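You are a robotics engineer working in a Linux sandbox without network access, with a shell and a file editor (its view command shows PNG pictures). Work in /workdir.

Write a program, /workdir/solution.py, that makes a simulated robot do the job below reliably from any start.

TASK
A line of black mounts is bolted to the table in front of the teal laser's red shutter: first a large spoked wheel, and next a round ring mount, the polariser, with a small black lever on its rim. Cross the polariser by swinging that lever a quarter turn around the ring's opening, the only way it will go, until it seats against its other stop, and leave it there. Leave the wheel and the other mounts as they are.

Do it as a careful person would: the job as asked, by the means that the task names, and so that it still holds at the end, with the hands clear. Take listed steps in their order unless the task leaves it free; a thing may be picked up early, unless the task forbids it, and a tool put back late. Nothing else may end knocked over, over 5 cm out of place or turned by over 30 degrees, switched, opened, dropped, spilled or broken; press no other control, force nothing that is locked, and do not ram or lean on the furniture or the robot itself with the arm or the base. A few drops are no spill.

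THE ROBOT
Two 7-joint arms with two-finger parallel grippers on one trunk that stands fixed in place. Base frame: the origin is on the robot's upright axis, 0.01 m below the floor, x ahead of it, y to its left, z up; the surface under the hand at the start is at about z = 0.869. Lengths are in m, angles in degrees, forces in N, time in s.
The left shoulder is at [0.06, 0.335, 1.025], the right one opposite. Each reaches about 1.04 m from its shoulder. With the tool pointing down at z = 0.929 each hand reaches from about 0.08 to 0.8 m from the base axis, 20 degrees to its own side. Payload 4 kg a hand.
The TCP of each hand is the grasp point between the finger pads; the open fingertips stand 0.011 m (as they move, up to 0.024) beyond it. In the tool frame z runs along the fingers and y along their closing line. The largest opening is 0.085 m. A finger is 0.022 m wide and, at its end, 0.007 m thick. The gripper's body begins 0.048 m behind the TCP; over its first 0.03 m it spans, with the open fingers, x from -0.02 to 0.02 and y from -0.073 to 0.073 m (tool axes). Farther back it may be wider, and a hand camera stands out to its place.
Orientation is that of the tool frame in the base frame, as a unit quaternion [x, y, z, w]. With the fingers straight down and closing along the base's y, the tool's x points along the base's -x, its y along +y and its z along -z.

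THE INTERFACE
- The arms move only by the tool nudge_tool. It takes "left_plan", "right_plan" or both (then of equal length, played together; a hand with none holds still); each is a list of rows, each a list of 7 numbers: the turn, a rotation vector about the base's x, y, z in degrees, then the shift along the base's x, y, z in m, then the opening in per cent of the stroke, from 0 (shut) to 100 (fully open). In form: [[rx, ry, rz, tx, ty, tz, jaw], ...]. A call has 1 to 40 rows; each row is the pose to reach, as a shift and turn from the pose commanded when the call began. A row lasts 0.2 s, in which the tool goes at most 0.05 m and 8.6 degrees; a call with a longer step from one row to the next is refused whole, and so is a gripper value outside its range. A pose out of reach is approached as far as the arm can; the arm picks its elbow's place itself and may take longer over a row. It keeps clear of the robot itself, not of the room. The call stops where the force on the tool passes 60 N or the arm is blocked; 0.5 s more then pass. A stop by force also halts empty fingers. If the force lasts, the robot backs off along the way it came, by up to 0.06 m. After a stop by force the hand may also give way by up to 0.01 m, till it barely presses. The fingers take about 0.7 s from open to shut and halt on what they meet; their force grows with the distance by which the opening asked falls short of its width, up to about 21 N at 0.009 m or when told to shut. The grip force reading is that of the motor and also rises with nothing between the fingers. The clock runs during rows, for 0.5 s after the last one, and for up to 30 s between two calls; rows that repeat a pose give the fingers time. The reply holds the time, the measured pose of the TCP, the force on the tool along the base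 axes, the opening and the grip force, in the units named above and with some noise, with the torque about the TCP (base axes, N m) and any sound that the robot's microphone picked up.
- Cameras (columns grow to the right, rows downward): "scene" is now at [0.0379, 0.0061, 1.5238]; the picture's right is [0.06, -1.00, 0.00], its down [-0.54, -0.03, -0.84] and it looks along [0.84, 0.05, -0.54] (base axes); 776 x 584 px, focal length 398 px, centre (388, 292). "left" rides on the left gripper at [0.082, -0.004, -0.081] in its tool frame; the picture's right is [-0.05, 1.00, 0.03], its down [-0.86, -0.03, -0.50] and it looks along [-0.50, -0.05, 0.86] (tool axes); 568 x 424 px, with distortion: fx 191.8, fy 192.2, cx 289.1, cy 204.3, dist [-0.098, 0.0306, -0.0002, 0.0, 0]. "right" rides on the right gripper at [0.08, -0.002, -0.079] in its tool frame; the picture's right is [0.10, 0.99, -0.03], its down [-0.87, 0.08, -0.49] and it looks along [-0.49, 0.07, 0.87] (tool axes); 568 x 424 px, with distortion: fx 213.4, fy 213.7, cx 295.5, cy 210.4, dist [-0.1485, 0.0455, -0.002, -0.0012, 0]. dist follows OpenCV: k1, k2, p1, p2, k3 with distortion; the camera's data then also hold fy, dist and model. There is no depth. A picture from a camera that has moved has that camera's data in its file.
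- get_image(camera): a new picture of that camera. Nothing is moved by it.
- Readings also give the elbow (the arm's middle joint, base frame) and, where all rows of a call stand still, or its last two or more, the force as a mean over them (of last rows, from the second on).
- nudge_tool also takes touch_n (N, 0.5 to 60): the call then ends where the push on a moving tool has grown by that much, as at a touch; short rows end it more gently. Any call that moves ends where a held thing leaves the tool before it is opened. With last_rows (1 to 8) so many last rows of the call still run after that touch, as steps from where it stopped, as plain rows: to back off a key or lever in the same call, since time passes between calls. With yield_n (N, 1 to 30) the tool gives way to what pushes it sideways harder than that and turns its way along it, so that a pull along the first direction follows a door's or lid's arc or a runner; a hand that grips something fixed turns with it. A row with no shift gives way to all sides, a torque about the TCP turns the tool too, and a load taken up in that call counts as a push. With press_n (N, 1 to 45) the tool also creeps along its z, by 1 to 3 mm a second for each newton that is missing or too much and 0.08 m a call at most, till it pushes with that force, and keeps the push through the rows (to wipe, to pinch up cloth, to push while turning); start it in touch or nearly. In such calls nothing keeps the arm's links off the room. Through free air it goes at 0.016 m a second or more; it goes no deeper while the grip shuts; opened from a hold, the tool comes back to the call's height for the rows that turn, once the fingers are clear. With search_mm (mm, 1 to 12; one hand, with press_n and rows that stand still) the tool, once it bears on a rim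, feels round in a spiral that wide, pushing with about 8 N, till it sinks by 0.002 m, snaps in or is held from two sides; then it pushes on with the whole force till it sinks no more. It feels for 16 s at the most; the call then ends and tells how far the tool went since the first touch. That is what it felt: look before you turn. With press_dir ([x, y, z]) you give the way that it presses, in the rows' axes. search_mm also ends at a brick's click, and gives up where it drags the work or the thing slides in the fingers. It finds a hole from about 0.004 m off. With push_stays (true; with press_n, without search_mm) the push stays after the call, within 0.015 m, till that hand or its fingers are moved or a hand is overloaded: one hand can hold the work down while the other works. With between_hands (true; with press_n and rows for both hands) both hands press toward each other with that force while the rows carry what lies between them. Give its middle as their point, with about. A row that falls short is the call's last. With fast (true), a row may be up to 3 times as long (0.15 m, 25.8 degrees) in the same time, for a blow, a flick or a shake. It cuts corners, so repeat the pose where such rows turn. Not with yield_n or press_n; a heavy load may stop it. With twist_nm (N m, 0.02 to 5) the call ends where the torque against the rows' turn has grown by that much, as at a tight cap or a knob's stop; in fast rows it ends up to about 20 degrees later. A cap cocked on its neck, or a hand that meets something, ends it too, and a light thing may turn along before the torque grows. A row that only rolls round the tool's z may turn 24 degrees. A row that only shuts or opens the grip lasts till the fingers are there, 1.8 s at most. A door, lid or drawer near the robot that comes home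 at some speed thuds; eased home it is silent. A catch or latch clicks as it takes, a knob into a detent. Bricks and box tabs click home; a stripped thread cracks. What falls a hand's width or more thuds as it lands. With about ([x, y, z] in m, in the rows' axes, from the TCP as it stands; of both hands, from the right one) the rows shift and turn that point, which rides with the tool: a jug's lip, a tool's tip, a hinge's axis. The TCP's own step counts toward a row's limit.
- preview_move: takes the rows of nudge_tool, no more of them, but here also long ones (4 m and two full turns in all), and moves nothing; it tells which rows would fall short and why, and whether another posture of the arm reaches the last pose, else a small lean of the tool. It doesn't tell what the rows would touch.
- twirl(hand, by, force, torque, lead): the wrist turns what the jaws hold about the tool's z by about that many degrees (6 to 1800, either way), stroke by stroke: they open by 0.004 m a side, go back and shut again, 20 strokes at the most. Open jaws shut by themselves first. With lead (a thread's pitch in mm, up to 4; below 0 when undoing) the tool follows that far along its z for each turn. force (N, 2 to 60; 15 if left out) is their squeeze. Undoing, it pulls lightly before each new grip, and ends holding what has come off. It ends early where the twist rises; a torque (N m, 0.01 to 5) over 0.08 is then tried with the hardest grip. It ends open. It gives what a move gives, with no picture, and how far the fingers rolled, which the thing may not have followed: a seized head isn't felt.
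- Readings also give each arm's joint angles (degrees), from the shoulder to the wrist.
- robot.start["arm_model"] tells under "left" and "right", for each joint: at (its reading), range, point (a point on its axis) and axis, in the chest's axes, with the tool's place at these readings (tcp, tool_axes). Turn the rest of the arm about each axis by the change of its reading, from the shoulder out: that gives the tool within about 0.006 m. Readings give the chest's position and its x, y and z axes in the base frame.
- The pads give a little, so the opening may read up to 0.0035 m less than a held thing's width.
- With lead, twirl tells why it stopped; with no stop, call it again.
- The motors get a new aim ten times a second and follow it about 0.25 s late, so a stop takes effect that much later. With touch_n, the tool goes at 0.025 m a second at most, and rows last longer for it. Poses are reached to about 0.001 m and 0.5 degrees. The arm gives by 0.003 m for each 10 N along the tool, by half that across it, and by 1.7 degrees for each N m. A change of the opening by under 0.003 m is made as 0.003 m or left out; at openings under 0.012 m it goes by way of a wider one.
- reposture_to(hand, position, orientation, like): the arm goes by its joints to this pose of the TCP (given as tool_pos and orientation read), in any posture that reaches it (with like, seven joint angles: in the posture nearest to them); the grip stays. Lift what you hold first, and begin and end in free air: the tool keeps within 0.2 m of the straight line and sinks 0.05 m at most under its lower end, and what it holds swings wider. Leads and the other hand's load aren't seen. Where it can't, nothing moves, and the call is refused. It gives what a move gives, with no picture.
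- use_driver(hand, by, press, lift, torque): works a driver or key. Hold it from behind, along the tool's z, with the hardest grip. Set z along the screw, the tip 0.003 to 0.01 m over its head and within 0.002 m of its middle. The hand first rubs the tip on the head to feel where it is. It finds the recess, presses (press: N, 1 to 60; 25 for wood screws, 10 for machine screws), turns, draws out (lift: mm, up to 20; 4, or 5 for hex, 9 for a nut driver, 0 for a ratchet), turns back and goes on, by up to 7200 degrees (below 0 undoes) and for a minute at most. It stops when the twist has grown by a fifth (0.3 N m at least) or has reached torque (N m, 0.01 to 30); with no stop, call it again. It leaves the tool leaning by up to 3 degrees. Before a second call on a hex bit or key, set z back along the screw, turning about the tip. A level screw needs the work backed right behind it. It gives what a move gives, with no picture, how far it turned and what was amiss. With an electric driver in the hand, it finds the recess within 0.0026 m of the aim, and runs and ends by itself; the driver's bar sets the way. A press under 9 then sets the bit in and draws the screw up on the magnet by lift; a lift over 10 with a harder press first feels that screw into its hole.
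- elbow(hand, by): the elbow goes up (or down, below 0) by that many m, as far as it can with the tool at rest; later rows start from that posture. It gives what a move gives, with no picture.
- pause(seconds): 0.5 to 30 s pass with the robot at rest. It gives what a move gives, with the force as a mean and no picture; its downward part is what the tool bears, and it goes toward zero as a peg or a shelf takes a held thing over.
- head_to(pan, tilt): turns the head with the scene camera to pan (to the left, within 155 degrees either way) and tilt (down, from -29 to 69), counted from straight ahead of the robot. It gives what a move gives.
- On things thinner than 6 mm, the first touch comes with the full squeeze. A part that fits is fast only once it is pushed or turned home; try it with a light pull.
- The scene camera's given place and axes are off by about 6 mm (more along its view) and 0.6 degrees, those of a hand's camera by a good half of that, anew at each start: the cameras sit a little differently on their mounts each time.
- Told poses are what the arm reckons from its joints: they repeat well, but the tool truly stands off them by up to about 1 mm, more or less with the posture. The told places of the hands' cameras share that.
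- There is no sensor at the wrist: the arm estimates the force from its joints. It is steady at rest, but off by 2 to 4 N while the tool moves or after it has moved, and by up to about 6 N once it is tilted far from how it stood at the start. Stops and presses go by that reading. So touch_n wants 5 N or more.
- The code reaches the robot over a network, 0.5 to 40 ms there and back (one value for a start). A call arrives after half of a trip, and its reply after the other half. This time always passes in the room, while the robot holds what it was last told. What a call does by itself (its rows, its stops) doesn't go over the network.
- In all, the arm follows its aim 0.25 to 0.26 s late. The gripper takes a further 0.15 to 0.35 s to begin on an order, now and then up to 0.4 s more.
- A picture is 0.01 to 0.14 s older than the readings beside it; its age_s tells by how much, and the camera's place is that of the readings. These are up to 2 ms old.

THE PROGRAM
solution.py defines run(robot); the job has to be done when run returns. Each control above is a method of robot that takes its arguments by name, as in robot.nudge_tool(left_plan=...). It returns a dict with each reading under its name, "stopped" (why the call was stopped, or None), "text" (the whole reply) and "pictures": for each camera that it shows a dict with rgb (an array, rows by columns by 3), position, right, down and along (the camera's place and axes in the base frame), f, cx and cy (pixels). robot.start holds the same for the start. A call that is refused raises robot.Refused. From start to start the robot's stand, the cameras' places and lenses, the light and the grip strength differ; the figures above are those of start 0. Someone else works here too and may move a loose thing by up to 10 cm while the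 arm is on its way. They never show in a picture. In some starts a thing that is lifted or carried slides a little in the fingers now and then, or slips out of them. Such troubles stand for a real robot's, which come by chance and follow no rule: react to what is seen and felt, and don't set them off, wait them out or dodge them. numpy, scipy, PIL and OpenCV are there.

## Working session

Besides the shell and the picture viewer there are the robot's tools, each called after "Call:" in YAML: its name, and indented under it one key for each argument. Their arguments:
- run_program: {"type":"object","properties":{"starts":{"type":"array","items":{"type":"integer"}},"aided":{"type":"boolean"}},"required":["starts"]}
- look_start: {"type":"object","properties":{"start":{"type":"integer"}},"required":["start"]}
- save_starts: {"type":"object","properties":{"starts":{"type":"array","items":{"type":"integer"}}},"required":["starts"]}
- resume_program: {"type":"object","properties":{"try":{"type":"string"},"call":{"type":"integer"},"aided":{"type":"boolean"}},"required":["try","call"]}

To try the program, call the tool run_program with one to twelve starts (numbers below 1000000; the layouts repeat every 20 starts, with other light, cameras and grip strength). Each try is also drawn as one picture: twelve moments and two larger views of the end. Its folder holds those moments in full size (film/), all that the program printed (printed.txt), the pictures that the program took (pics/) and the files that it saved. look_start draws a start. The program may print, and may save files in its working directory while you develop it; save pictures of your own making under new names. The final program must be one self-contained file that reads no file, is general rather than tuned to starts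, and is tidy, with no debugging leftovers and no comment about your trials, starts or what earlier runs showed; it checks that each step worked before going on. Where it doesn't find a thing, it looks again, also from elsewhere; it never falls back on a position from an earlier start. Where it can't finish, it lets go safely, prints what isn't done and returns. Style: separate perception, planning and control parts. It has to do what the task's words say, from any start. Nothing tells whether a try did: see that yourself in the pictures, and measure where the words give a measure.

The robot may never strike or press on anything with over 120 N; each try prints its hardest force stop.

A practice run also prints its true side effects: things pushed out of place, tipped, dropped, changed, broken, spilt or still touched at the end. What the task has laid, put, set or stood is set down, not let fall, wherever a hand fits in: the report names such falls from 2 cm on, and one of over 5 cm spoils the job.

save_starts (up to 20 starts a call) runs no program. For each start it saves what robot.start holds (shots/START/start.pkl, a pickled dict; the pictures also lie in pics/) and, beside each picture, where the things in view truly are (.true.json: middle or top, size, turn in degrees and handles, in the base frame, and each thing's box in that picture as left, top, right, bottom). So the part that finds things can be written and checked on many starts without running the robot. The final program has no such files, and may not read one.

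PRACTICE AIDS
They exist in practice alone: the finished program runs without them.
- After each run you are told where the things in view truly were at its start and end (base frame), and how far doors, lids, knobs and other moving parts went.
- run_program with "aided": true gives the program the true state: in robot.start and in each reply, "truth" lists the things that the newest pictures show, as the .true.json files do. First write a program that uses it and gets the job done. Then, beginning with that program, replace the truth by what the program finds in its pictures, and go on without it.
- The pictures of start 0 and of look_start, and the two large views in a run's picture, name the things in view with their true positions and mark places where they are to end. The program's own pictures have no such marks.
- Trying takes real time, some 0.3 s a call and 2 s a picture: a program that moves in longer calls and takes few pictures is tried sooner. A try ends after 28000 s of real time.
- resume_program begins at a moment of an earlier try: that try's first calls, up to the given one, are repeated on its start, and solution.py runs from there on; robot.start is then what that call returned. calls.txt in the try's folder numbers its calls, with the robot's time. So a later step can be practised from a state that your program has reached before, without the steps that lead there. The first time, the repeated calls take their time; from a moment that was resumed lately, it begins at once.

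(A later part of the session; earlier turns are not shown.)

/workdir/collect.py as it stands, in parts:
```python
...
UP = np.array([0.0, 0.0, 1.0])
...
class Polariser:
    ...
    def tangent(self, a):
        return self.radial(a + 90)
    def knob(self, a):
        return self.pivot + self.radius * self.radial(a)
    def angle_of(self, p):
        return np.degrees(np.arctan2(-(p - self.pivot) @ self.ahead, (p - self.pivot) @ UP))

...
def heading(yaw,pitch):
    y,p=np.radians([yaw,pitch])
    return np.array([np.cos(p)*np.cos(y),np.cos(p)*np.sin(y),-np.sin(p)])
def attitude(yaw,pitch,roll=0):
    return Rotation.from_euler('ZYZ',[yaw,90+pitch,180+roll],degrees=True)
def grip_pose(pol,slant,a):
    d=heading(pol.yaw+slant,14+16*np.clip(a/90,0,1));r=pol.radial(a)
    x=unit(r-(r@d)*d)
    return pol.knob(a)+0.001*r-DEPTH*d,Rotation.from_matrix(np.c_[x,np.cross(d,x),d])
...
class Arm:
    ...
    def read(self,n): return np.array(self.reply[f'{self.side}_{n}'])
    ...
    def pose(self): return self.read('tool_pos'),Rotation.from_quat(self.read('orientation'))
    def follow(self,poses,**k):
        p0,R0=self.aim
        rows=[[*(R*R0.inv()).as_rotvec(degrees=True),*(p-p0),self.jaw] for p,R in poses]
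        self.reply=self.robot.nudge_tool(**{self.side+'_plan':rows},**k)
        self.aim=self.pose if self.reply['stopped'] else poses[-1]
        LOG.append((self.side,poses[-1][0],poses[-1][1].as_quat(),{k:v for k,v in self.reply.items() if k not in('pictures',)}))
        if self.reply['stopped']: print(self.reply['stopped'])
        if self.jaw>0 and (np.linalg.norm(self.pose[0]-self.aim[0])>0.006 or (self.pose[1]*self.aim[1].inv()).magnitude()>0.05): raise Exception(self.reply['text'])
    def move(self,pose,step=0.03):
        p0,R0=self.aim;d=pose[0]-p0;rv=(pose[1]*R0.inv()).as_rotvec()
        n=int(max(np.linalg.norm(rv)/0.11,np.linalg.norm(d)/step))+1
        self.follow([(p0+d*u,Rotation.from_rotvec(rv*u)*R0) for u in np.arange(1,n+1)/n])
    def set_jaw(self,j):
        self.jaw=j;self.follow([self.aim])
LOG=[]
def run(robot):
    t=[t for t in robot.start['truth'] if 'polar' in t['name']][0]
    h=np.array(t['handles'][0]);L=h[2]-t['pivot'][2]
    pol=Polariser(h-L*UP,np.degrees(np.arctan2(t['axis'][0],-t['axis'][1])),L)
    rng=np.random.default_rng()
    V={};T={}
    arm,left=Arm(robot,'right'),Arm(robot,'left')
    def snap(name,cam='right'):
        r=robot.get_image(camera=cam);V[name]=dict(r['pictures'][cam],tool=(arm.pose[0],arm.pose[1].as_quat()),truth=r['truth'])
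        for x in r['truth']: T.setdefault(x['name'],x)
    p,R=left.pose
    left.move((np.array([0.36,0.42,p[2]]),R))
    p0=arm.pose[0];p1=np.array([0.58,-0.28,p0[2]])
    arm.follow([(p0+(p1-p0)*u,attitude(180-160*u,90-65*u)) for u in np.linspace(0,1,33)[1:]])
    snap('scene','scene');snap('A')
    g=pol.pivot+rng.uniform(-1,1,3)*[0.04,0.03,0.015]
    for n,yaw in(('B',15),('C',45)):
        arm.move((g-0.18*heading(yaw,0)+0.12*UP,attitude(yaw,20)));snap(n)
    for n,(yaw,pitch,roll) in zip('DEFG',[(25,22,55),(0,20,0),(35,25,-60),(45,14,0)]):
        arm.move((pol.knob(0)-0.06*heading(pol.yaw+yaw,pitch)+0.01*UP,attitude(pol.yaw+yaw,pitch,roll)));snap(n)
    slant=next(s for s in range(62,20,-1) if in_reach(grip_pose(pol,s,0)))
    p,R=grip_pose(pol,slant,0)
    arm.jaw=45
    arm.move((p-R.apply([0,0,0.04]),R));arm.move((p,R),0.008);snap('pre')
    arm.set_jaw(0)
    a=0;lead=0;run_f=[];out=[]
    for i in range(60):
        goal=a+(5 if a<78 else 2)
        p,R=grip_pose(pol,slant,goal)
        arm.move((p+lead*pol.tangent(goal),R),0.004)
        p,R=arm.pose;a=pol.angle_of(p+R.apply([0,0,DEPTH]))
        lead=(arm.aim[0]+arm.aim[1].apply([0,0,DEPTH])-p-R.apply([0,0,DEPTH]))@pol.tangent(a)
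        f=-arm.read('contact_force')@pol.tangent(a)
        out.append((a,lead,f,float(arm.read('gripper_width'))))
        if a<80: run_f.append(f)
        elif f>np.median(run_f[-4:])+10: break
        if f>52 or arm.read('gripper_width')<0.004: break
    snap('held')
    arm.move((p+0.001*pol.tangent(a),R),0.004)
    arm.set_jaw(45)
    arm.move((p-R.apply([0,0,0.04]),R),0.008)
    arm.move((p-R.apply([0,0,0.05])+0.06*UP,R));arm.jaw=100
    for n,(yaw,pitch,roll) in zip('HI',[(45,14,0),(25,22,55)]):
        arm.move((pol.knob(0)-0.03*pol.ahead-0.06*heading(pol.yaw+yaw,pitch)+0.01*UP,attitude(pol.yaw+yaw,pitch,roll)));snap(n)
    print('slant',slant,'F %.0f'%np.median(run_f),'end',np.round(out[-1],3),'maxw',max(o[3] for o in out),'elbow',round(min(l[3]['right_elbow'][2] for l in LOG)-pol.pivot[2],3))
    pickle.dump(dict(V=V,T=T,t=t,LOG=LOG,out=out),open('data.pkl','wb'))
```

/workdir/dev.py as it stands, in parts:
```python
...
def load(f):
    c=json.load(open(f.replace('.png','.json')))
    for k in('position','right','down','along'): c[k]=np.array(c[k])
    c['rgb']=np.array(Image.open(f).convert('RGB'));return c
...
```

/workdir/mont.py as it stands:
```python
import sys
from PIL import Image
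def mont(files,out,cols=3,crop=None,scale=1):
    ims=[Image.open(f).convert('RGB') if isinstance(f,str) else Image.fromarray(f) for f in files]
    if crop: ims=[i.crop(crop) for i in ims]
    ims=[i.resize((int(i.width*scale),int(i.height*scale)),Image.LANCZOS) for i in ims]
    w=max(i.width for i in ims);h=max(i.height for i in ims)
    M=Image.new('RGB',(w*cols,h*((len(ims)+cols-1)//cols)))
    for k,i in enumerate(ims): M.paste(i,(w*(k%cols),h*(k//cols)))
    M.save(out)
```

View /workdir/pics/a.png

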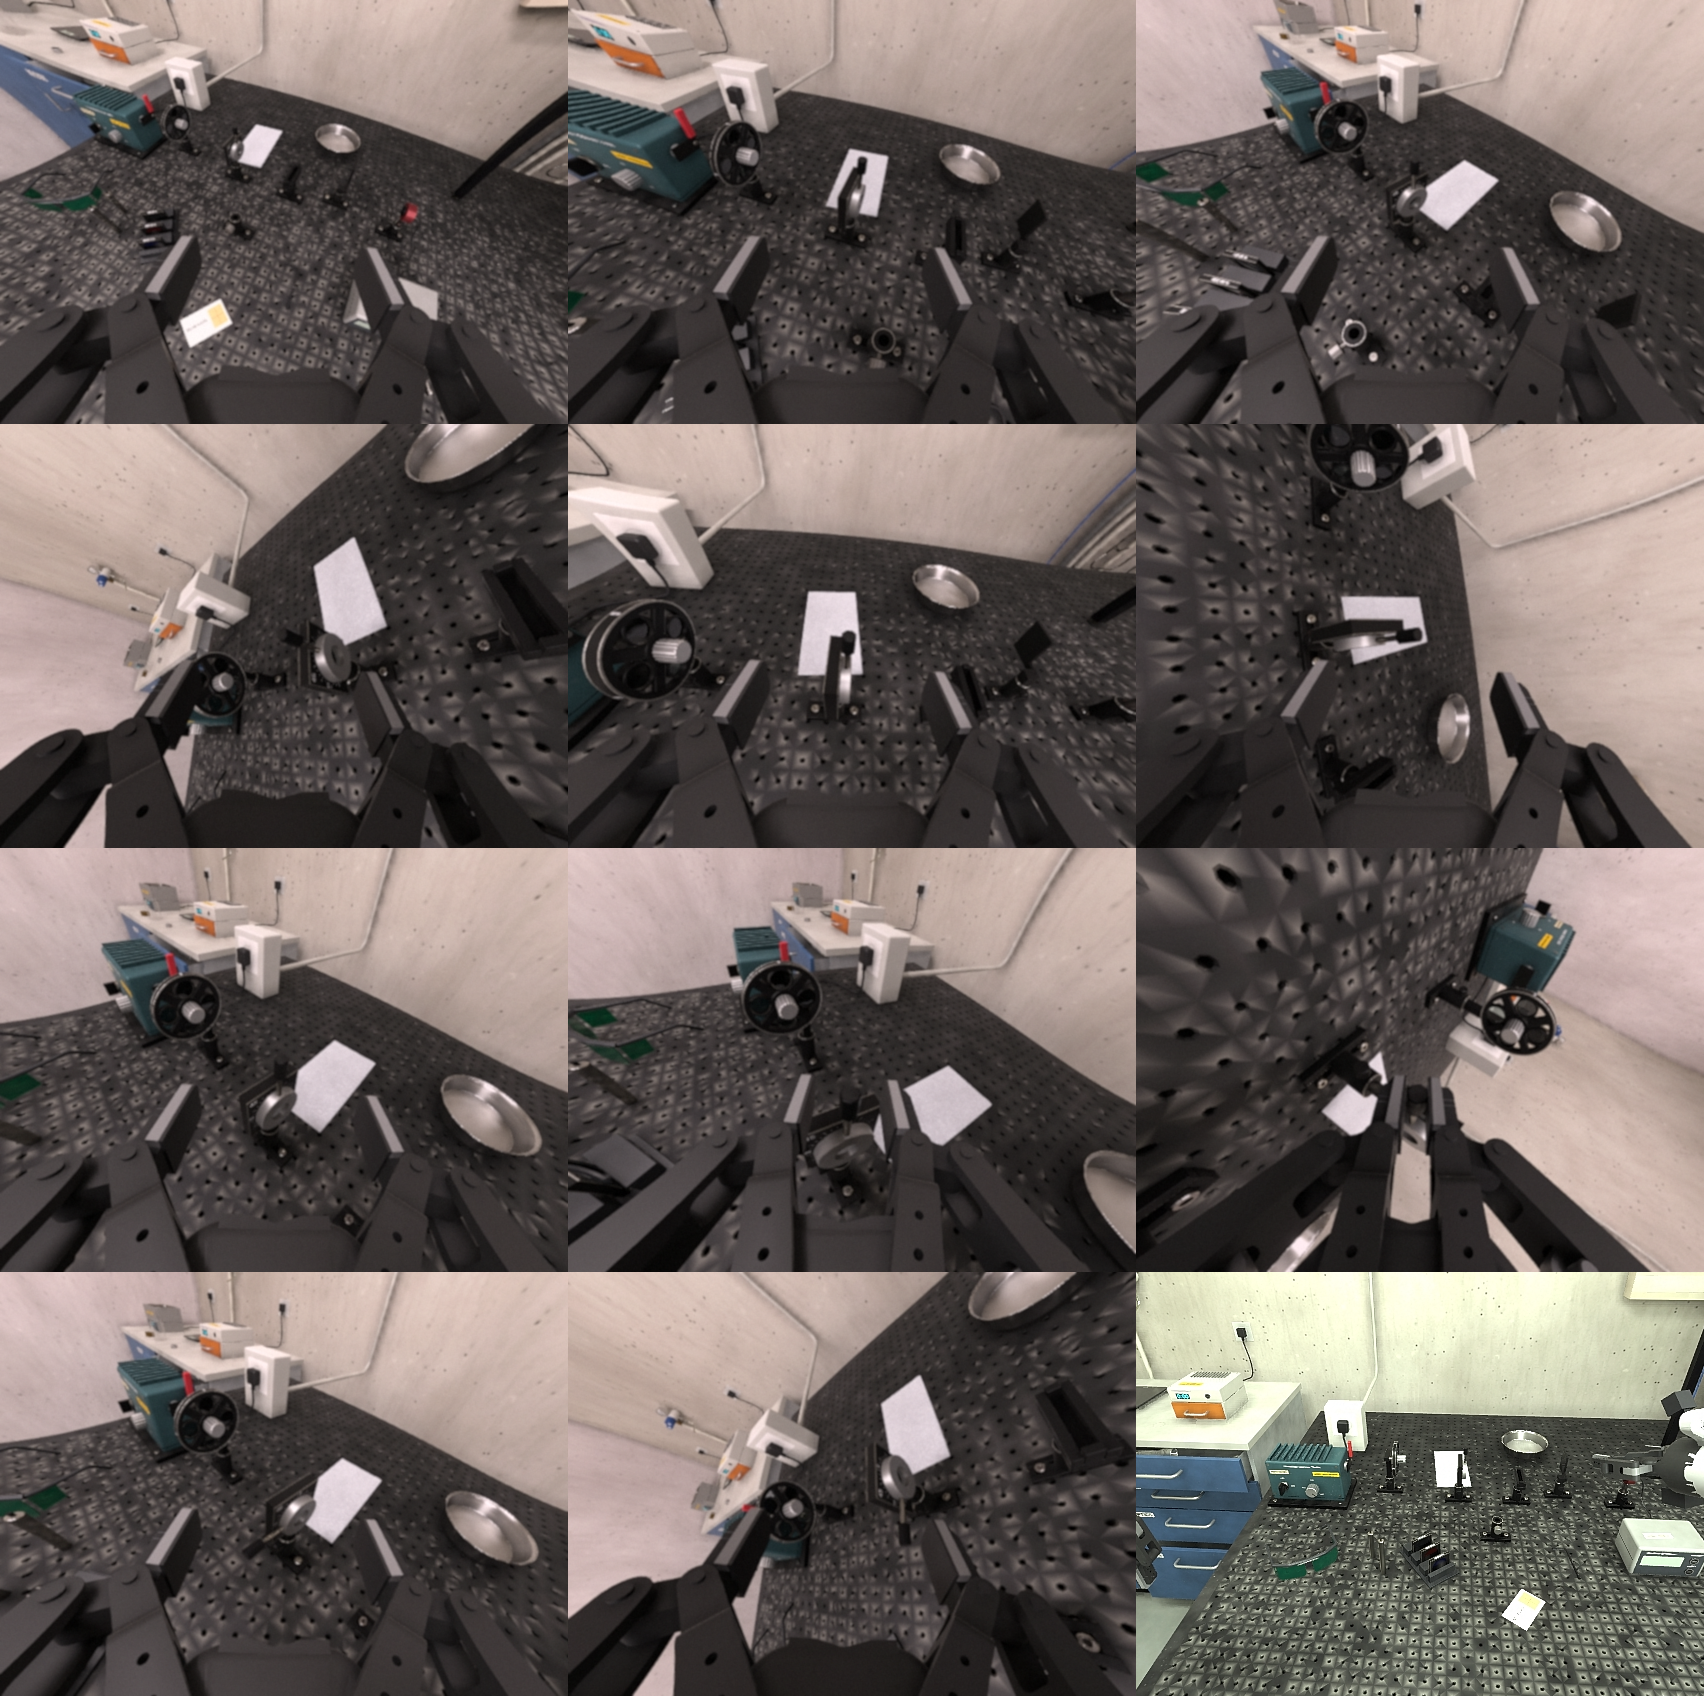

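```bash
cd /workdir; python3 - <<'E'
s=open('collect.py').read()
a=s.index("    p0=arm.pose[0];p1=");b=s.index("    slant=next")
s=s[:a]+'''    arm.aim=(np.array([0.62,-0.22,arm.pose[0][2]]),attitude(25,10))
    arm.reply=robot.reposture_to(hand='right',position=list(arm.aim[0]),orientation=list(arm.aim[1].as_quat()),like=[0,20,0,105,45,-40,-40])
    LOG.append(('right',0,0,{k:v for k,v in arm.reply.items() if k!='pictures'}))
    snap('scene','scene');snap('A')
    g=pol.pivot+rng.uniform(-1,1,3)*[0.04,0.03,0.015]
    for n,yaw,roll in(('B',30,-30),('C',45,20)):
        arm.move((g-0.18*heading(yaw,0)+0.12*UP,attitude(yaw,12,roll)));snap(n)
    for n,(yaw,pitch,roll) in zip('DFG',[(35,14,50),(35,18,-55),(45,14,0)]):
        arm.move((pol.knob(0)-0.065*heading(pol.yaw+yaw,pitch)+0.005*UP,attitude(pol.yaw+yaw,pitch,roll)));snap(n)
'''+s[b:]
a=s.index("    for i in range(60)");b=s.index("    arm.set_jaw(45)")
s=s[:a]+'''    for i in range(60):
        goal=min(a+6,90)
        p,R=grip_pose(pol,slant,goal)
        arm.move((p+lead*pol.tangent(goal),R),0.004)
        p,R=arm.pose;a=pol.angle_of(p+R.apply([0,0,DEPTH]))
        lead=(arm.aim[0]+arm.aim[1].apply([0,0,DEPTH])-p-R.apply([0,0,DEPTH]))@pol.tangent(a)
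        f=-arm.read('contact_force')@pol.tangent(a)
        out.append((a,lead,f,float(arm.read('gripper_width'))))
        if arm.reply['stopped']: break
        run_f.append(f)
        if a>84 or f>52 or arm.read('gripper_width')<0.004: break
    for F in (np.clip(np.median(run_f[-4:])+10,10,45),45 if max(run_f)>22 else 15):
        arm.follow([arm.aim]*15,press_n=F,press_dir=list(pol.tangent(90)))
        p,R=arm.pose;a=pol.angle_of(p+R.apply([0,0,DEPTH]))
        print('press',round(F),round(a,1),arm.reply['stopped'],arm.read('contact_force'),arm.read('gripper_width'),[l for l in arm.reply['text'].split('\\n') if not l.startswith(('left_','right_','chest','head','right joints'))])
        arm.aim=arm.pose
    snap('held')
'''+s[b:]
s=s.replace("[(45,14,0),(25,22,55)]","[(45,14,0),(35,14,50)]")
s=s.replace("    pickle.dump","    J=np.array([l[3]['right_joint angles'] for l in LOG[1:]]);print(J.min(0).round(),J.max(0).round())\n    pickle.dump")
open('collect.py','w').write(s);open('solution.py','w').write(s)
E
```

```text
(no output)
```

Call:
run_program:
  starts: [0,111]
  aided: true

```text
start 0: the program ran to its end; ended at 68 s after 48 calls; force stops 0; side effects: none; picture: runs/010_start0/film.png
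truly, at the start (base frame, m): polariser lever middle [0.88, -0.051, 0.973], turned to 0.0 degrees (shut 0.0, open 90.0); long steel post middle [0.616, 0.123, 0.919], turned -81.0 degrees; short steel post middle [0.663, 0.154, 0.907], turned -124.0 degrees; laser safety glasses middle [0.66, 0.31, 0.892], turned -59.0 degrees; blue glass filter middle [0.62, 0.005, 0.898], turned -144.0 degrees; red glass filter middle [0.647, 0.025, 0.898], turned -144.0 degrees; grey glass filter middle [0.674, 0.044, 0.898], turned -144.0 degrees; filter rack middle [0.652, 0.028, 0.881], turned -144.0 degrees; beam viewing card middle [0.543, -0.163, 0.869], turned -35.0 degrees
truly, at the end (base frame, m): polariser lever middle [0.871, -0.051, 0.964], turned to 90.0 degrees (shut 0.0, open 90.0); post holder thumbscrew middle [0.713, -0.124, 0.916], turned to 0.0 degrees (shut 0.0, open 360.0); filter wheel middle [0.882, 0.121, 0.991], turned to 0.0 degrees (shut 0.0, open 270.0); grey glass filter middle [0.674, 0.044, 0.898], turned -144.0 degrees; red glass filter middle [0.647, 0.025, 0.898], turned -144.0 degrees; filter rack middle [0.652, 0.028, 0.881], turned -144.0 degrees; blue glass filter middle [0.62, 0.005, 0.898], turned -144.0 degrees; hex key middle [0.666, -0.271, 0.871], turned 5.0 degrees; flip beam block middle [0.949, -0.32, 0.946], turned to 90.0 degrees (shut 0.0, open 90.0); lint-free wipe middle [1.033, -0.02, 0.869], its own corners [[0.934, 0.018, 0.869], [0.934, 0.018, 0.87], [1.125, 0.033, 0.87], [1.125, 0.033, 0.869]], 52% lying open; long steel post middle [0.616, 0.123, 0.919], turned -81.0 degrees; short steel post middle [0.663, 0.154, 0.907], turned -124.0 degrees; beam viewing card middle [0.543, -0.163, 0.869], turned -35.0 degrees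; beam shutter middle [0.903, 0.246, 0.983], turned to -0.0 degrees (shut 0.0, open 70.0); laser safety glasses middle [0.66, 0.31, 0.892], turned -59.0 degrees; screw dish middle [1.139, -0.249, 0.889], turned -150.0 degrees
truly, parts that move: polariser lever turns from 0 (shut) to 90 (open) degrees: 0 at the start, 0 to 90 on the way, 90 at the end; post holder thumbscrew turns from 0 (shut) to 360 (open) degrees: 0 at the start, 0 to 0 on the way, 0 at the end; meter on key slides from 0 (shut) to 1 (open) mm: -0 at the start, -0 to -0 on the way, -0 at the end; meter zero key slides from 0 (shut) to 1 (open) mm: -0 at the start, -0 to -0 on the way, -0 at the end; flip beam block turns from 0 (shut) to 90 (open) degrees: 90 at the start, 90 to 90 on the way, 90 at the end; filter wheel turns from 0 (shut) to 270 (open) degrees: 0 at the start, 0 to 0 on the way, 0 at the end; beam shutter turns from 0 (shut) to 70 (open) degrees: -0 at the start, -0 to -0 on the way, -0 at the end
stopped in row 15 (right hand): the arm was blocked (hand on something outside); the commanded pose is now the measured one
press 38 91.4 stopped in row 15 (right hand): the arm was blocked (hand on something outside); the commanded pose is now the measured one [-5.1 -1.6  0.6] 0.0112 ['time: 53.6', 'stops so far: 1', 'stopped in row 15 (right hand): the arm was blocked (hand on something outside); the commanded pose is now the measured one']
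stopped in row 15 (right hand): the arm was blocked (hand on something outside); the commanded pose is now the measured one
press 45 95.1 stopped in row 15 (right hand): the arm was blocked (hand on something outside); the commanded pose is now the measured one [-3.2 -0.3  1.1] 0.0112 ['time: 57.6', 'stops so far: 2', 'stopped in row 15 (right hand): the arm was blocked (hand on something outside); the commanded pose is now the measured one']
slant 62 F 25 end [8.5795e+01 3.4000e-02 2.8804e+01 1.1000e-02] maxw 0.0128 elbow 0.248
[-12.   5. -17.  47.  35. -62. -74.] [ 17.  64.  15. 123.  98. -30.  40.]

start 111: the program crashed; ended at 54 s after 37 calls; force stops 0; side effects: the hand isn't clear of polariser; picture: runs/010_start111/film.png
truly, at the start (base frame, m): polariser lever middle [0.849, 0.138, 0.956], turned to 0.0 degrees (shut 0.0, open 90.0); long steel post middle [0.537, 0.338, 0.902], turned -71.0 degrees; beam viewing card middle [0.569, 0.044, 0.852], turned -65.0 degrees; meter on key middle [0.587, -0.31, 0.904], slid to -0.0 (shut 0.0, open 0.001); post holder thumbscrew middle [0.679, 0.073, 0.899], turned to 0.0 degrees (shut 0.0, open 360.0); short steel post middle [0.668, 0.355, 0.89], turned -97.0 degrees; power meter middle [0.637, -0.268, 0.892], turned -93.0 degrees; meter zero key middle [0.587, -0.31, 0.873], slid to -0.0 (shut 0.0, open 0.001); hex key middle [0.686, -0.082, 0.854], turned -44.0 degrees; cap screw middle [0.513, -0.348, 0.856], turned -33.0 degrees; blue glass filter middle [0.67, 0.143, 0.881], turned -133.0 degrees; red glass filter middle [0.693, 0.168, 0.881], turned -133.0 degrees; laser safety glasses middle [0.635, 0.501, 0.875], turned -118.0 degrees
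truly, at the end (base frame, m): polariser lever middle [0.84, 0.139, 0.947], turned to 86.9 degrees (shut 0.0, open 90.0); post holder thumbscrew middle [0.679, 0.073, 0.899], turned to 0.0 degrees (shut 0.0, open 360.0); red glass filter middle [0.693, 0.168, 0.881], turned -133.0 degrees; grey glass filter middle [0.716, 0.192, 0.881], turned -133.0 degrees; blue glass filter middle [0.67, 0.143, 0.881], turned -133.0 degrees; filter rack middle [0.697, 0.172, 0.864], turned -133.0 degrees; filter wheel middle [0.858, 0.308, 0.973], turned to 0.0 degrees (shut 0.0, open 270.0); beam viewing card middle [0.569, 0.044, 0.852], turned -65.0 degrees; hex key middle [0.686, -0.082, 0.854], turned -44.0 degrees; lint-free wipe middle [1.002, 0.162, 0.852], its own corners [[0.906, 0.204, 0.852], [0.906, 0.204, 0.853], [1.096, 0.21, 0.853], [1.096, 0.21, 0.852]], 52% lying open; flip beam block middle [0.905, -0.133, 0.929], turned to 90.0 degrees (shut 0.0, open 90.0); short steel post middle [0.668, 0.355, 0.89], turned -97.0 degrees; long steel post middle [0.537, 0.338, 0.902], turned -71.0 degrees; beam shutter middle [0.885, 0.432, 0.965], turned to -0.0 degrees (shut 0.0, open 70.0); screw dish middle [1.043, -0.116, 0.872], turned -148.0 degrees; laser safety glasses middle [0.635, 0.501, 0.875], turned -118.0 degrees
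truly, parts that move: polariser lever turns from 0 (shut) to 90 (open) degrees: 0 at the start, 0 to 86.9 on the way, 86.9 at the end; meter on key slides from 0 (shut) to 1 (open) mm: -0 at the start, -0 to -0 on the way, -0 at the end; post holder thumbscrew turns from 0 (shut) to 360 (open) degrees: 0 at the start, 0 to 0 on the way, 0 at the end; meter zero key slides from 0 (shut) to 1 (open) mm: -0 at the start, -0 to -0 on the way, -0 at the end; flip beam block turns from 0 (shut) to 90 (open) degrees: 90 at the start, 90 to 90 on the way, 90 at the end; filter wheel turns from 0 (shut) to 270 (open) degrees: 0 at the start, 0 to 0 on the way, 0 at the end; beam shutter turns from 0 (shut) to 70 (open) degrees: -0 at the start, -0 to -0 on the way, -0 at the end
press 11 86.6 None [-8.8 -3.1 11. ] 0.0112 ['time: 47.0']
press 15 88.1 None [-10.7  -4.2  14.9] 0.0112 ['time: 50.5']
Traceback (most recent call last):
  File "solution.py", line 106, in run
    arm.move((p-R.apply([0,0,0.04]),R),0.008)
    ~~~~~~~~^^^^^^^^^^^^^^^^^^^^^^^^^^^^^^^^^
  File "solution.py", line 57, in move
    self.follow([(p0+d*u,Rotation.from_rotvec(rv*u)*R0) for u in np.arange(1,n+1)/n])
    ~~~~~~~~~~~^^^^^^^^^^^^^^^^^^^^^^^^^^^^^^^^^^^^^^^^^^^^^^^^^^^^^^^^^^^^^^^^^^^^^^
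  File "solution.py", line 53, in follow
    if self.jaw>0 and (np.linalg.norm(self.pose[0]-self.aim[0])>0.006 or (self.pose[1]*self.aim[1].inv()).magnitude()>0.05): raise Exception(self.reply['text'])
                                                                                                                             ^^^^^^^^^^^^^^^^^^^^^^^^^^^^^^^^^^^
Exception: time: 53.8
left_tool_pos: [0.3601, 0.4205, 1.172]
left_orientation: [0.002, 1.0, -0.001, -0.001]
left_contact_force: [0.7, -0.6, -0.7]
left_ft_torque: [-0.02, 0.12, 0.06]
left_gripper_width: 0.0851
left_finger_force: 0.1
left_joint angles: [-77.8, 33.0, -110.5, 81.7, 32.3, 108.1, 155.1]
left_elbow: [0.0941, 0.552, 1.3811]
right_tool_pos: [0.7674, 0.1022, 0.9589]
right_orientation: [0.159, 0.847, 0.475, 0.177]
right_contact_force: [-6.1, -0.5, 2.5]
right_ft_torque: [-0.3, -0.24, -0.81]
right_gripper_width: 0.0387
right_finger_force: 0.1
right_joint angles: [-8.2, 79.8, -85.2, 67.7, 79.1, 28.5, 99.4]
right_elbow: [0.4671, -0.3999, 1.105]
right joints allow a turn about the tool's z of: [360.0, -70.0]
chest position: [-0.0, 0.0, 1.0248]
chest axes: [[1.0, 0.0, 0.0], [0.0, 1.0, 0.0], [0.0, 0.0, 1.0]]
head pan, tilt: [6.4, 26.1]
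```

```bash
cd /workdir; python3 - <<'E'
import pickle,numpy as np,glob
from mont import mont
np.set_printoptions(suppress=True,linewidth=200)
d=pickle.load(open('runs/010_start0/data.pkl','rb'))
print([(round(float(a),1),round(float(l)*1000,1),round(float(f))) for a,l,f,w in d['out']])
for i,l in enumerate(d['LOG']):
    if i<11 or i>22: print(i,l[3]['time'],np.round(l[3]['right_joint angles']),l[3]['right_tool_pos'],l[3]['stopped'] and 'stop',l[3]['right_contact_force'])
from PIL import Image
f=sorted(glob.glob('runs/010_start111/pics/*right.png'))
g=lambda x:(255*(np.array(x)[...,:3]/255)**.6).astype('uint8')
mont([g(d['V'][k]['rgb']) for k in ['pre','held']]+[g(Image.open(x)) for x in f[-2:]],'pics/a.png',4,(200,160,380,380),2.2)
E
tail -5 runs/010_start111/calls.txt
```

```text
[(0.2, 5.8, 16), (1.8, 10.3, 26), (7.7, 10.4, 28), (13.2, 10.9, 25), (18.7, 11.5, 23), (23.9, 12.2, 23), (28.7, 13.4, 22), (33.3, 14.8, 24), (38.2, 16.0, 24), (42.0, 18.2, 23), (46.6, 19.6, 24), (50.7, 21.4, 25), (54.6, 23.6, 24), (58.2, 26.0, 26), (62.7, 27.5, 26), (66.9, 29.4, 26), (70.5, 31.7, 27), (74.4, 33.8, 28), (79.4, 34.9, 28), (85.8, 34.4, 29)]
0 3.2 [ 31.   4.  -0.  75.   0. 101. 148.] [0.344, -0.1528, 1.1968] None [-0.1, 0.0, 0.0]
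1 13.3 [ -4.   5.   0. 123.  50. -38. -38.] [0.6196, -0.2197, 1.1974] None [-1.3, -0.7, -1.0]
2 15.3 [ 12.  33.   6. 107.  35. -43.   4.] [0.7502, -0.117, 1.0734] None [-2.4, -0.2, -0.3]
3 17.5 [-12.  41. -12.  91.  73. -46. -63.] [0.7783, -0.1545, 1.0732] None [-2.3, 1.0, -1.5]
4 19.2 [ -1.  45. -16.  88.  44. -30. -73.] [0.8281, -0.0868, 1.0419] None [-1.8, -0.6, 0.1]
5 23.2 [ 17.  43.  15.  86.  56. -38.   4.] [0.8286, -0.0862, 1.0467] None [-0.8, 0.7, -0.8]
6 25.8 [  3.  48.   2.  80.  69. -45. -51.] [0.8351, -0.0957, 1.0417] None [-1.9, 0.7, -1.1]
7 27.4 [ -1.  60.   4.  53.  91. -62. -71.] [0.856, -0.0951, 1.0344] None [-1.0, -0.8, -0.5]
8 28.9 [  2.  64.   4.  47.  91. -60. -74.] [0.8741, -0.0608, 1.0244] None [-0.7, 0.1, -0.6]
9 30.3 [  2.  64.   4.  47.  91. -60. -74.] [0.8744, -0.0616, 1.025] None [0.2, 0.0, -0.1]
10 31.3 [  2.  63.   5.  48.  91. -59. -70.] [0.8741, -0.0616, 1.0247] None [16.3, 2.8, -0.3]
23 43.8 [  4.  55.   6.  64.  94. -55.   0.] [0.8241, -0.0679, 0.9998] None [17.0, -5.0, 19.9]
24 44.8 [  4.  54.   6.  64.  95. -55.   5.] [0.8218, -0.0677, 0.9959] None [13.7, -5.5, 22.6]
25 45.8 [  4.  54.   6.  64.  95. -54.  11.] [0.8201, -0.0675, 0.9921] None [8.7, -6.7, 24.6]
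26 46.8 [  4.  55.   6.  64.  96. -55.  15.] [0.819, -0.0675, 0.9886] None [5.7, -7.1, 27.1]
27 47.7 [  4.  55.   6.  64.  96. -54.  20.] [0.8178, -0.0671, 0.9849] None [2.7, -8.1, 28.0]
28 48.6 [  5.  55.   6.  64.  97. -54.  24.] [0.8175, -0.0655, 0.9799] None [-1.5, -7.9, 29.2]
29 49.6 [  5.  56.   6.  63.  98. -54.  28.] [0.8176, -0.0621, 0.9736] None [-4.4, -6.6, 29.2]
30 53.6 [  5.  56.   5.  64.  96. -53.  32.] [0.8189, -0.0569, 0.9678] stop [-5.1, -1.6, 0.6]
31 57.6 [  4.  57.   3.  64.  93. -53.  37.] [0.8217, -0.05, 0.964] stop [-3.2, -0.3, 1.1]
32 58.8 [  4.  58.   3.  64.  93. -53.  38.] [0.8228, -0.05, 0.9622] None [-2.7, 0.7, -1.4]
33 60.3 [  1.  54.   3.  69.  93. -55.  40.] [0.805, -0.0826, 0.9784] None [-2.7, -0.7, -2.2]
34 61.5 [  2.  49.   5.  68.  98. -58.  31.] [0.8002, -0.0901, 1.0413] None [-1.4, -1.8, -2.0]
35 65.6 [ -2.  45.  -8.  86.  67. -41. -42.] [0.8096, -0.0926, 1.0434] None [-1.1, -0.3, -1.4]
36 68.0 [ -2.  43. -17.  93.  39. -32. -67.] [0.8032, -0.0835, 1.0438] None [-1.4, 0.9, -0.1]
33 47.0 s nudge_tool
34 50.5 s nudge_tool
35 50.5 s get_image
36 52.3 s nudge_tool
37 53.8 s nudge_tool
```

View /workdir/pics/a.png

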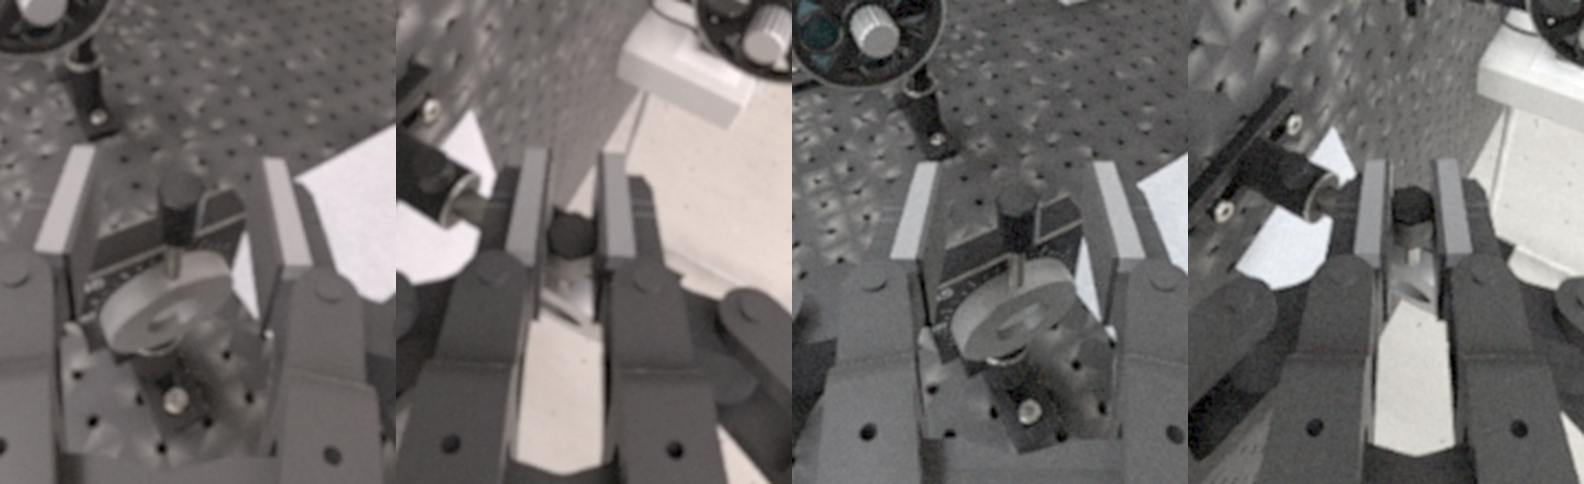

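```bash
cd /workdir; python3 - <<'E'
s=open('collect.py').read()
s=s[:s.index("def run(robot)")]+'''def run(robot):
    arm=Arm(robot,'right');arm.jaw=0
    def show(n):
        t=[t for t in robot.get_image(camera='right')['truth'] if 'polar' in t['name']]
        print(n,arm.read('tool_pos'),arm.read('contact_force'),arm.read('ft_torque'),arm.read('joint angles'),t and t[0]['now'])
    show('start')
    for k in range(8):
        arm.move((arm.aim[0]-0.003*UP,arm.aim[1]));show(k)
    arm.move((arm.aim[0]+0.015*UP,arm.aim[1]));show('up')
'''
open('solution.py','w').write(s)
E
```

```text
(no output)
```

Call:
resume_program:
  try: "010_start111"
  call: 32
  aided: true

```text
start 111: the program ran to its end; ended at 50 s after 19 calls; force stops 0; side effects: polariser is still touched; picture: runs/011_start111/film.png
truly, at the start (base frame, m): polariser lever middle [0.849, 0.138, 0.956], turned to 0.0 degrees (shut 0.0, open 90.0); long steel post middle [0.537, 0.338, 0.902], turned -71.0 degrees; beam viewing card middle [0.569, 0.044, 0.852], turned -65.0 degrees; meter on key middle [0.587, -0.31, 0.904], slid to -0.0 (shut 0.0, open 0.001); post holder thumbscrew middle [0.679, 0.073, 0.899], turned to 0.0 degrees (shut 0.0, open 360.0); short steel post middle [0.668, 0.355, 0.89], turned -97.0 degrees; power meter middle [0.637, -0.268, 0.892], turned -93.0 degrees; meter zero key middle [0.587, -0.31, 0.873], slid to -0.0 (shut 0.0, open 0.001); hex key middle [0.686, -0.082, 0.854], turned -44.0 degrees; cap screw middle [0.513, -0.348, 0.856], turned -33.0 degrees; blue glass filter middle [0.67, 0.143, 0.881], turned -133.0 degrees; red glass filter middle [0.693, 0.168, 0.881], turned -133.0 degrees; laser safety glasses middle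 [0.635, 0.501, 0.875], turned -118.0 degrees
truly, at the end (base frame, m): polariser lever middle [0.84, 0.139, 0.947], turned to 87.2 degrees (shut 0.0, open 90.0); grey glass filter middle [0.716, 0.192, 0.881], turned -133.0 degrees; red glass filter middle [0.693, 0.168, 0.881], turned -133.0 degrees; filter rack middle [0.697, 0.172, 0.864], turned -133.0 degrees; post holder thumbscrew middle [0.679, 0.073, 0.899], turned to 0.0 degrees (shut 0.0, open 360.0); blue glass filter middle [0.67, 0.143, 0.881], turned -133.0 degrees; filter wheel middle [0.858, 0.308, 0.973], turned to 0.0 degrees (shut 0.0, open 270.0); lint-free wipe middle [1.002, 0.162, 0.852], its own corners [[0.906, 0.204, 0.852], [0.906, 0.204, 0.853], [1.096, 0.21, 0.853], [1.096, 0.21, 0.852]], 52% lying open; beam viewing card middle [0.569, 0.044, 0.852], turned -65.0 degrees; short steel post middle [0.668, 0.355, 0.89], turned -97.0 degrees; hex key middle [0.686, -0.082, 0.854], turned -44.0 degrees; beam shutter middle [0.885, 0.432, 0.965], turned to -0.0 degrees (shut 0.0, open 70.0); long steel post middle [0.537, 0.338, 0.902], turned -71.0 degrees; screw dish middle [1.043, -0.116, 0.872], turned -148.0 degrees; laser safety glasses middle [0.635, 0.501, 0.875], turned -118.0 degrees; laser power knob middle [0.817, 0.522, 0.904], turned to 135.0 degrees (shut 0.0, open 270.0)
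truly, parts that move: polariser lever turns from 0 (shut) to 90 (open) degrees: 0 at the start, 0 to 88 on the way, 87.2 at the end; meter on key slides from 0 (shut) to 1 (open) mm: -0 at the start, -0 to -0 on the way, -0 at the end; post holder thumbscrew turns from 0 (shut) to 360 (open) degrees: 0 at the start, 0 to 0 on the way, 0 at the end; meter zero key slides from 0 (shut) to 1 (open) mm: -0 at the start, -0 to -0 on the way, -0 at the end; flip beam block turns from 0 (shut) to 90 (open) degrees: 90 at the start, 90 to 90 on the way, 90 at the end; filter wheel turns from 0 (shut) to 270 (open) degrees: 0 at the start, 0 to 0 on the way, 0 at the end; beam shutter turns from 0 (shut) to 70 (open) degrees: -0 at the start, -0 to -0 on the way, -0 at the end; laser power knob turns from 0 (shut) to 270 (open) degrees: 135 at the start, 135 to 135 on the way, 135 at the end
start [0.7858 0.1319 0.9585] [-6.5 -0.1  2. ] [-0.16 -0.06 -0.69] [ -2.8  81.9 -87.9  59.3  78.1  31.8 103.3] 83.1
0 [0.7858 0.1319 0.958 ] [-7.5 -0.7  3.4] [-0.21 -0.19 -0.81] [ -2.8  81.8 -87.6  59.6  78.4  31.4 103.1] 83.5
1 [0.7855 0.132  0.9571] [-8.1 -1.   6.6] [-0.27 -0.37 -0.74] [ -3.   81.7 -87.   60.1  78.9  30.6 102.4] 84.4
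2 [0.7855 0.132  0.9566] [-8.1 -1.3  8.6] [-0.29 -0.41 -0.84] [ -3.1  81.7 -86.8  60.4  79.2  30.1 102.2] 84.8
3 [0.7855 0.1322 0.9558] [-10.1  -2.5  11. ] [-0.28 -0.51 -0.77] [ -3.2  81.9 -86.7  60.7  79.5  29.5 102.3] 85.6
4 [0.7856 0.1322 0.9553] [-10.1  -2.9  12.1] [-0.23 -0.6  -0.64] [ -3.3  82.  -86.6  60.9  79.6  29.  102.4] 86.1
5 [0.7854 0.1319 0.9545] [-10.7  -4.2  14. ] [-0.18 -0.73 -0.45] [ -3.5  82.2 -86.5  61.1  79.8  28.6 102.5] 86.6
6 [0.7855 0.132  0.9538] [-11.2  -5.3  15.9] [-0.04 -0.83 -0.38] [ -3.6  82.4 -86.4  61.4  80.1  28.  102.6] 87.4
7 [0.7854 0.1319 0.9532] [-11.8  -5.2  19.1] [-0.21 -0.9  -0.33] [ -3.8  82.5 -86.3  61.7  80.2  27.5 102.7] 88.0
up [0.7855 0.1319 0.9543] [-9.2 -2.1  5. ] [ 0.   -0.85 -0.51] [ -3.3  82.3 -86.9  60.5  78.6  29.4 104.1] 87.2
```

```bash
cd /workdir; sed -n 36,41p runs/010_start0/calls.txt; python3 - <<'E'
import pickle,numpy as np
d=pickle.load(open('runs/010_start0/data.pkl','rb'))
piv=np.array([0.88,-0.051,0.964])
print([round(float((np.cross(np.array(l[3]['right_tool_pos'])-piv,l[3]['right_contact_force'])+l[3]['right_ft_torque'])[1]),2) for l in d['LOG'][8:34]])
s=open('collect.py').read()
s=s[:s.index("def run(robot)")]+'''def run(robot):
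    arm=Arm(robot,'right');arm.jaw=0
    def show(n):
        print(n,arm.reply['time'],arm.read('tool_pos'),arm.read('contact_force'),arm.read('ft_torque'))
    show('start')
    arm.move((arm.aim[0]-0.048*UP,arm.aim[1]),0.004);show(0)
    arm.move((arm.aim[0]-0.036*UP,arm.aim[1]),0.004);show(0)
    for k in range(3):
        arm.move((arm.aim[0]-0.002*UP,arm.aim[1]),0.004);show(0)
'''
open('solution.py','w').write(s)
E
```

```text
36 47.7 s nudge_tool
37 48.6 s nudge_tool
38 49.6 s nudge_tool
39 53.6 s nudge_tool
40 57.6 s nudge_tool
41 57.7 s get_image
[-0.27, -0.23, 1.13, 1.62, 1.54, 1.6, 1.49, 1.37, 1.29, 1.48, 1.55, 1.3, 1.46, 1.51, 1.62, 1.71, 1.71, 1.69, 1.74, 1.62, 1.59, 1.42, -0.31, 0.02, -0.42, -0.62]
```

Call:
resume_program:
  try: "010_start0"
  call: 39

```text
start 0: the program ran to its end; ended at 62 s after 5 calls; force stops 0; side effects: polariser is still touched; picture: runs/012_start0/film.png
truly, at the start (base frame, m): polariser lever middle [0.88, -0.051, 0.973], turned to 0.0 degrees (shut 0.0, open 90.0); long steel post middle [0.616, 0.123, 0.919], turned -81.0 degrees; short steel post middle [0.663, 0.154, 0.907], turned -124.0 degrees; laser safety glasses middle [0.66, 0.31, 0.892], turned -59.0 degrees; blue glass filter middle [0.62, 0.005, 0.898], turned -144.0 degrees; red glass filter middle [0.647, 0.025, 0.898], turned -144.0 degrees; grey glass filter middle [0.674, 0.044, 0.898], turned -144.0 degrees; filter rack middle [0.652, 0.028, 0.881], turned -144.0 degrees; beam viewing card middle [0.543, -0.163, 0.869], turned -35.0 degrees
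truly, at the end (base frame, m): polariser lever middle [0.871, -0.051, 0.964], turned to 90.0 degrees (shut 0.0, open 90.0); post holder thumbscrew middle [0.713, -0.124, 0.916], turned to 0.0 degrees (shut 0.0, open 360.0); filter wheel middle [0.882, 0.121, 0.991], turned to 0.0 degrees (shut 0.0, open 270.0); grey glass filter middle [0.674, 0.044, 0.898], turned -144.0 degrees; red glass filter middle [0.647, 0.025, 0.898], turned -144.0 degrees; filter rack middle [0.652, 0.028, 0.881], turned -144.0 degrees; blue glass filter middle [0.62, 0.005, 0.898], turned -144.0 degrees; lint-free wipe middle [1.033, -0.02, 0.869], its own corners [[0.934, 0.018, 0.869], [0.934, 0.018, 0.87], [1.125, 0.033, 0.87], [1.125, 0.033, 0.869]], 52% lying open; short steel post middle [0.663, 0.154, 0.907], turned -124.0 degrees; long steel post middle [0.616, 0.123, 0.919], turned -81.0 degrees; hex key middle [0.666, -0.271, 0.871], turned 5.0 degrees; flip beam block middle [0.949, -0.32, 0.946], turned to 90.0 degrees (shut 0.0, open 90.0); beam shutter middle [0.903, 0.246, 0.983], turned to -0.0 degrees (shut 0.0, open 70.0); beam viewing card middle [0.543, -0.163, 0.869], turned -35.0 degrees; laser safety glasses middle [0.66, 0.31, 0.892], turned -59.0 degrees; screw dish middle [1.139, -0.249, 0.889], turned -150.0 degrees
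truly, parts that move: polariser lever turns from 0 (shut) to 90 (open) degrees: 0 at the start, 0 to 90 on the way, 90 at the end; post holder thumbscrew turns from 0 (shut) to 360 (open) degrees: 0 at the start, 0 to 0 on the way, 0 at the end; meter on key slides from 0 (shut) to 1 (open) mm: -0 at the start, -0 to -0 on the way, -0 at the end; meter zero key slides from 0 (shut) to 1 (open) mm: -0 at the start, -0 to -0 on the way, -0 at the end; flip beam block turns from 0 (shut) to 90 (open) degrees: 90 at the start, 90 to 90 on the way, 90 at the end; filter wheel turns from 0 (shut) to 270 (open) degrees: 0 at the start, 0 to 0 on the way, 0 at the end; beam shutter turns from 0 (shut) to 70 (open) degrees: -0 at the start, -0 to -0 on the way, -0 at the end
start 53.6 [ 0.8187 -0.057   0.9678] [-5.1 -1.6  0.6] [ 0.17 -0.33  0.02]
stopped in row 13 (right hand): the arm was blocked (hand on something outside); the commanded pose is now the measured one
0 57.2 [ 0.8215 -0.0519  0.9649] [-3.5 -0.8  1.6] [ 0.17  0.11 -0.17]
0 59.8 [ 0.8222 -0.0507  0.9639] [-12.4  -5.   33. ] [ 0.26  0.08 -0.1 ]
stopped in row 1 (right hand): the arm was blocked (hand on something outside); the commanded pose is now the measured one
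0 61.0 [ 0.8224 -0.0503  0.9639] [-4.4 -1.2  1.9] [ 0.14  0.12 -0.26]
0 61.7 [ 0.8224 -0.0503  0.9639] [-5.1 -1.6  4. ] [ 0.13  0.15 -0.26]
0 62.5 [ 0.8224 -0.0503  0.9639] [-5.5 -1.9  5.7] [ 0.16  0.17 -0.26]
```

```bash
cd /workdir; python3 - <<'E'
s=open('collect.py').read()
s=s.replace("14+16*np.clip","14+10*np.clip")
s=s.replace("(('B',30,-30),('C',45,20))","(('B',35,-35),('C',48,20))")
s=s.replace("[(35,14,50),(35,18,-55),(45,14,0)]","[(45,10,40),(40,14,-60),(55,12,0)]").replace("[(45,14,0),(35,14,50)]","[(40,14,-60),(55,12,0)]")
a=s.index("    for i in range(60)");b=s.index("    arm.set_jaw(45)")
s=s[:a]+'''    stalls=0
    for i in range(60):
        goal=a+5
        p,R=grip_pose(pol,slant,goal)
        rows=[(p+lead*pol.tangent(goal),R)]*2
        if lead>0.022: rows+=[rows[0],(p+0.022*pol.tangent(goal),R)]
        arm.follow(rows)
        p,R=arm.pose;n=R.apply([0,1,0]);a0=a
        for _ in range(4): a+=np.degrees((p-pol.knob(a))@n/(pol.radius*pol.tangent(a)@n))
        lead+=np.radians(goal-a)*pol.radius
        f=-arm.read('contact_force')@pol.tangent(a)
        out.append((a,lead,f,float(arm.read('gripper_width'))))
        if arm.reply['stopped']: break
        run_f.append(f)
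        stalls=stalls+1 if a>80 and a-a0<1.5 else 0
        if stalls==2 or f>52 or arm.read('gripper_width')<0.004: break
    snap('held')
    arm.move((p+0.002*pol.tangent(a),R),0.008)
'''+s[b:]
s=s.replace("def run(robot):\n","def run(robot):\n    D={}\n    try: run2(robot,D)\n    except Exception as e: print('EXC',str(e)[:60])\n    pickle.dump(dict(D,LOG=LOG),open('data.pkl','wb'))\ndef run2(robot,D):\n")
s=s.replace("    V={};T={}\n","    V={};T={};D.update(V=V,T=T,t=t)\n").replace("out=[]\n","out=[];D['out']=out\n")
s=s.replace("    pickle.dump(dict(V=V,T=T,t=t,LOG=LOG,out=out),open('data.pkl','wb'))\n","")
s=s.replace("'end',np.round(out[-1],3),'maxw',max(o[3] for o in out),","")
s=s.replace("    J=np.array([l[3]['right_joint angles'] for l in LOG[1:]]);print(J.min(0).round(),J.max(0).round())\n","")
s=s.replace("    arm.jaw=45\n","    D['prev']=[robot.preview_move(right_plan=[[0,0,0,x,0,0,100]]) for x in(0.01,0.5)]\n    arm.jaw=45\n")
open('collect.py','w').write(s);open('solution.py','w').write(s)
E
```

```text
(no output)
```

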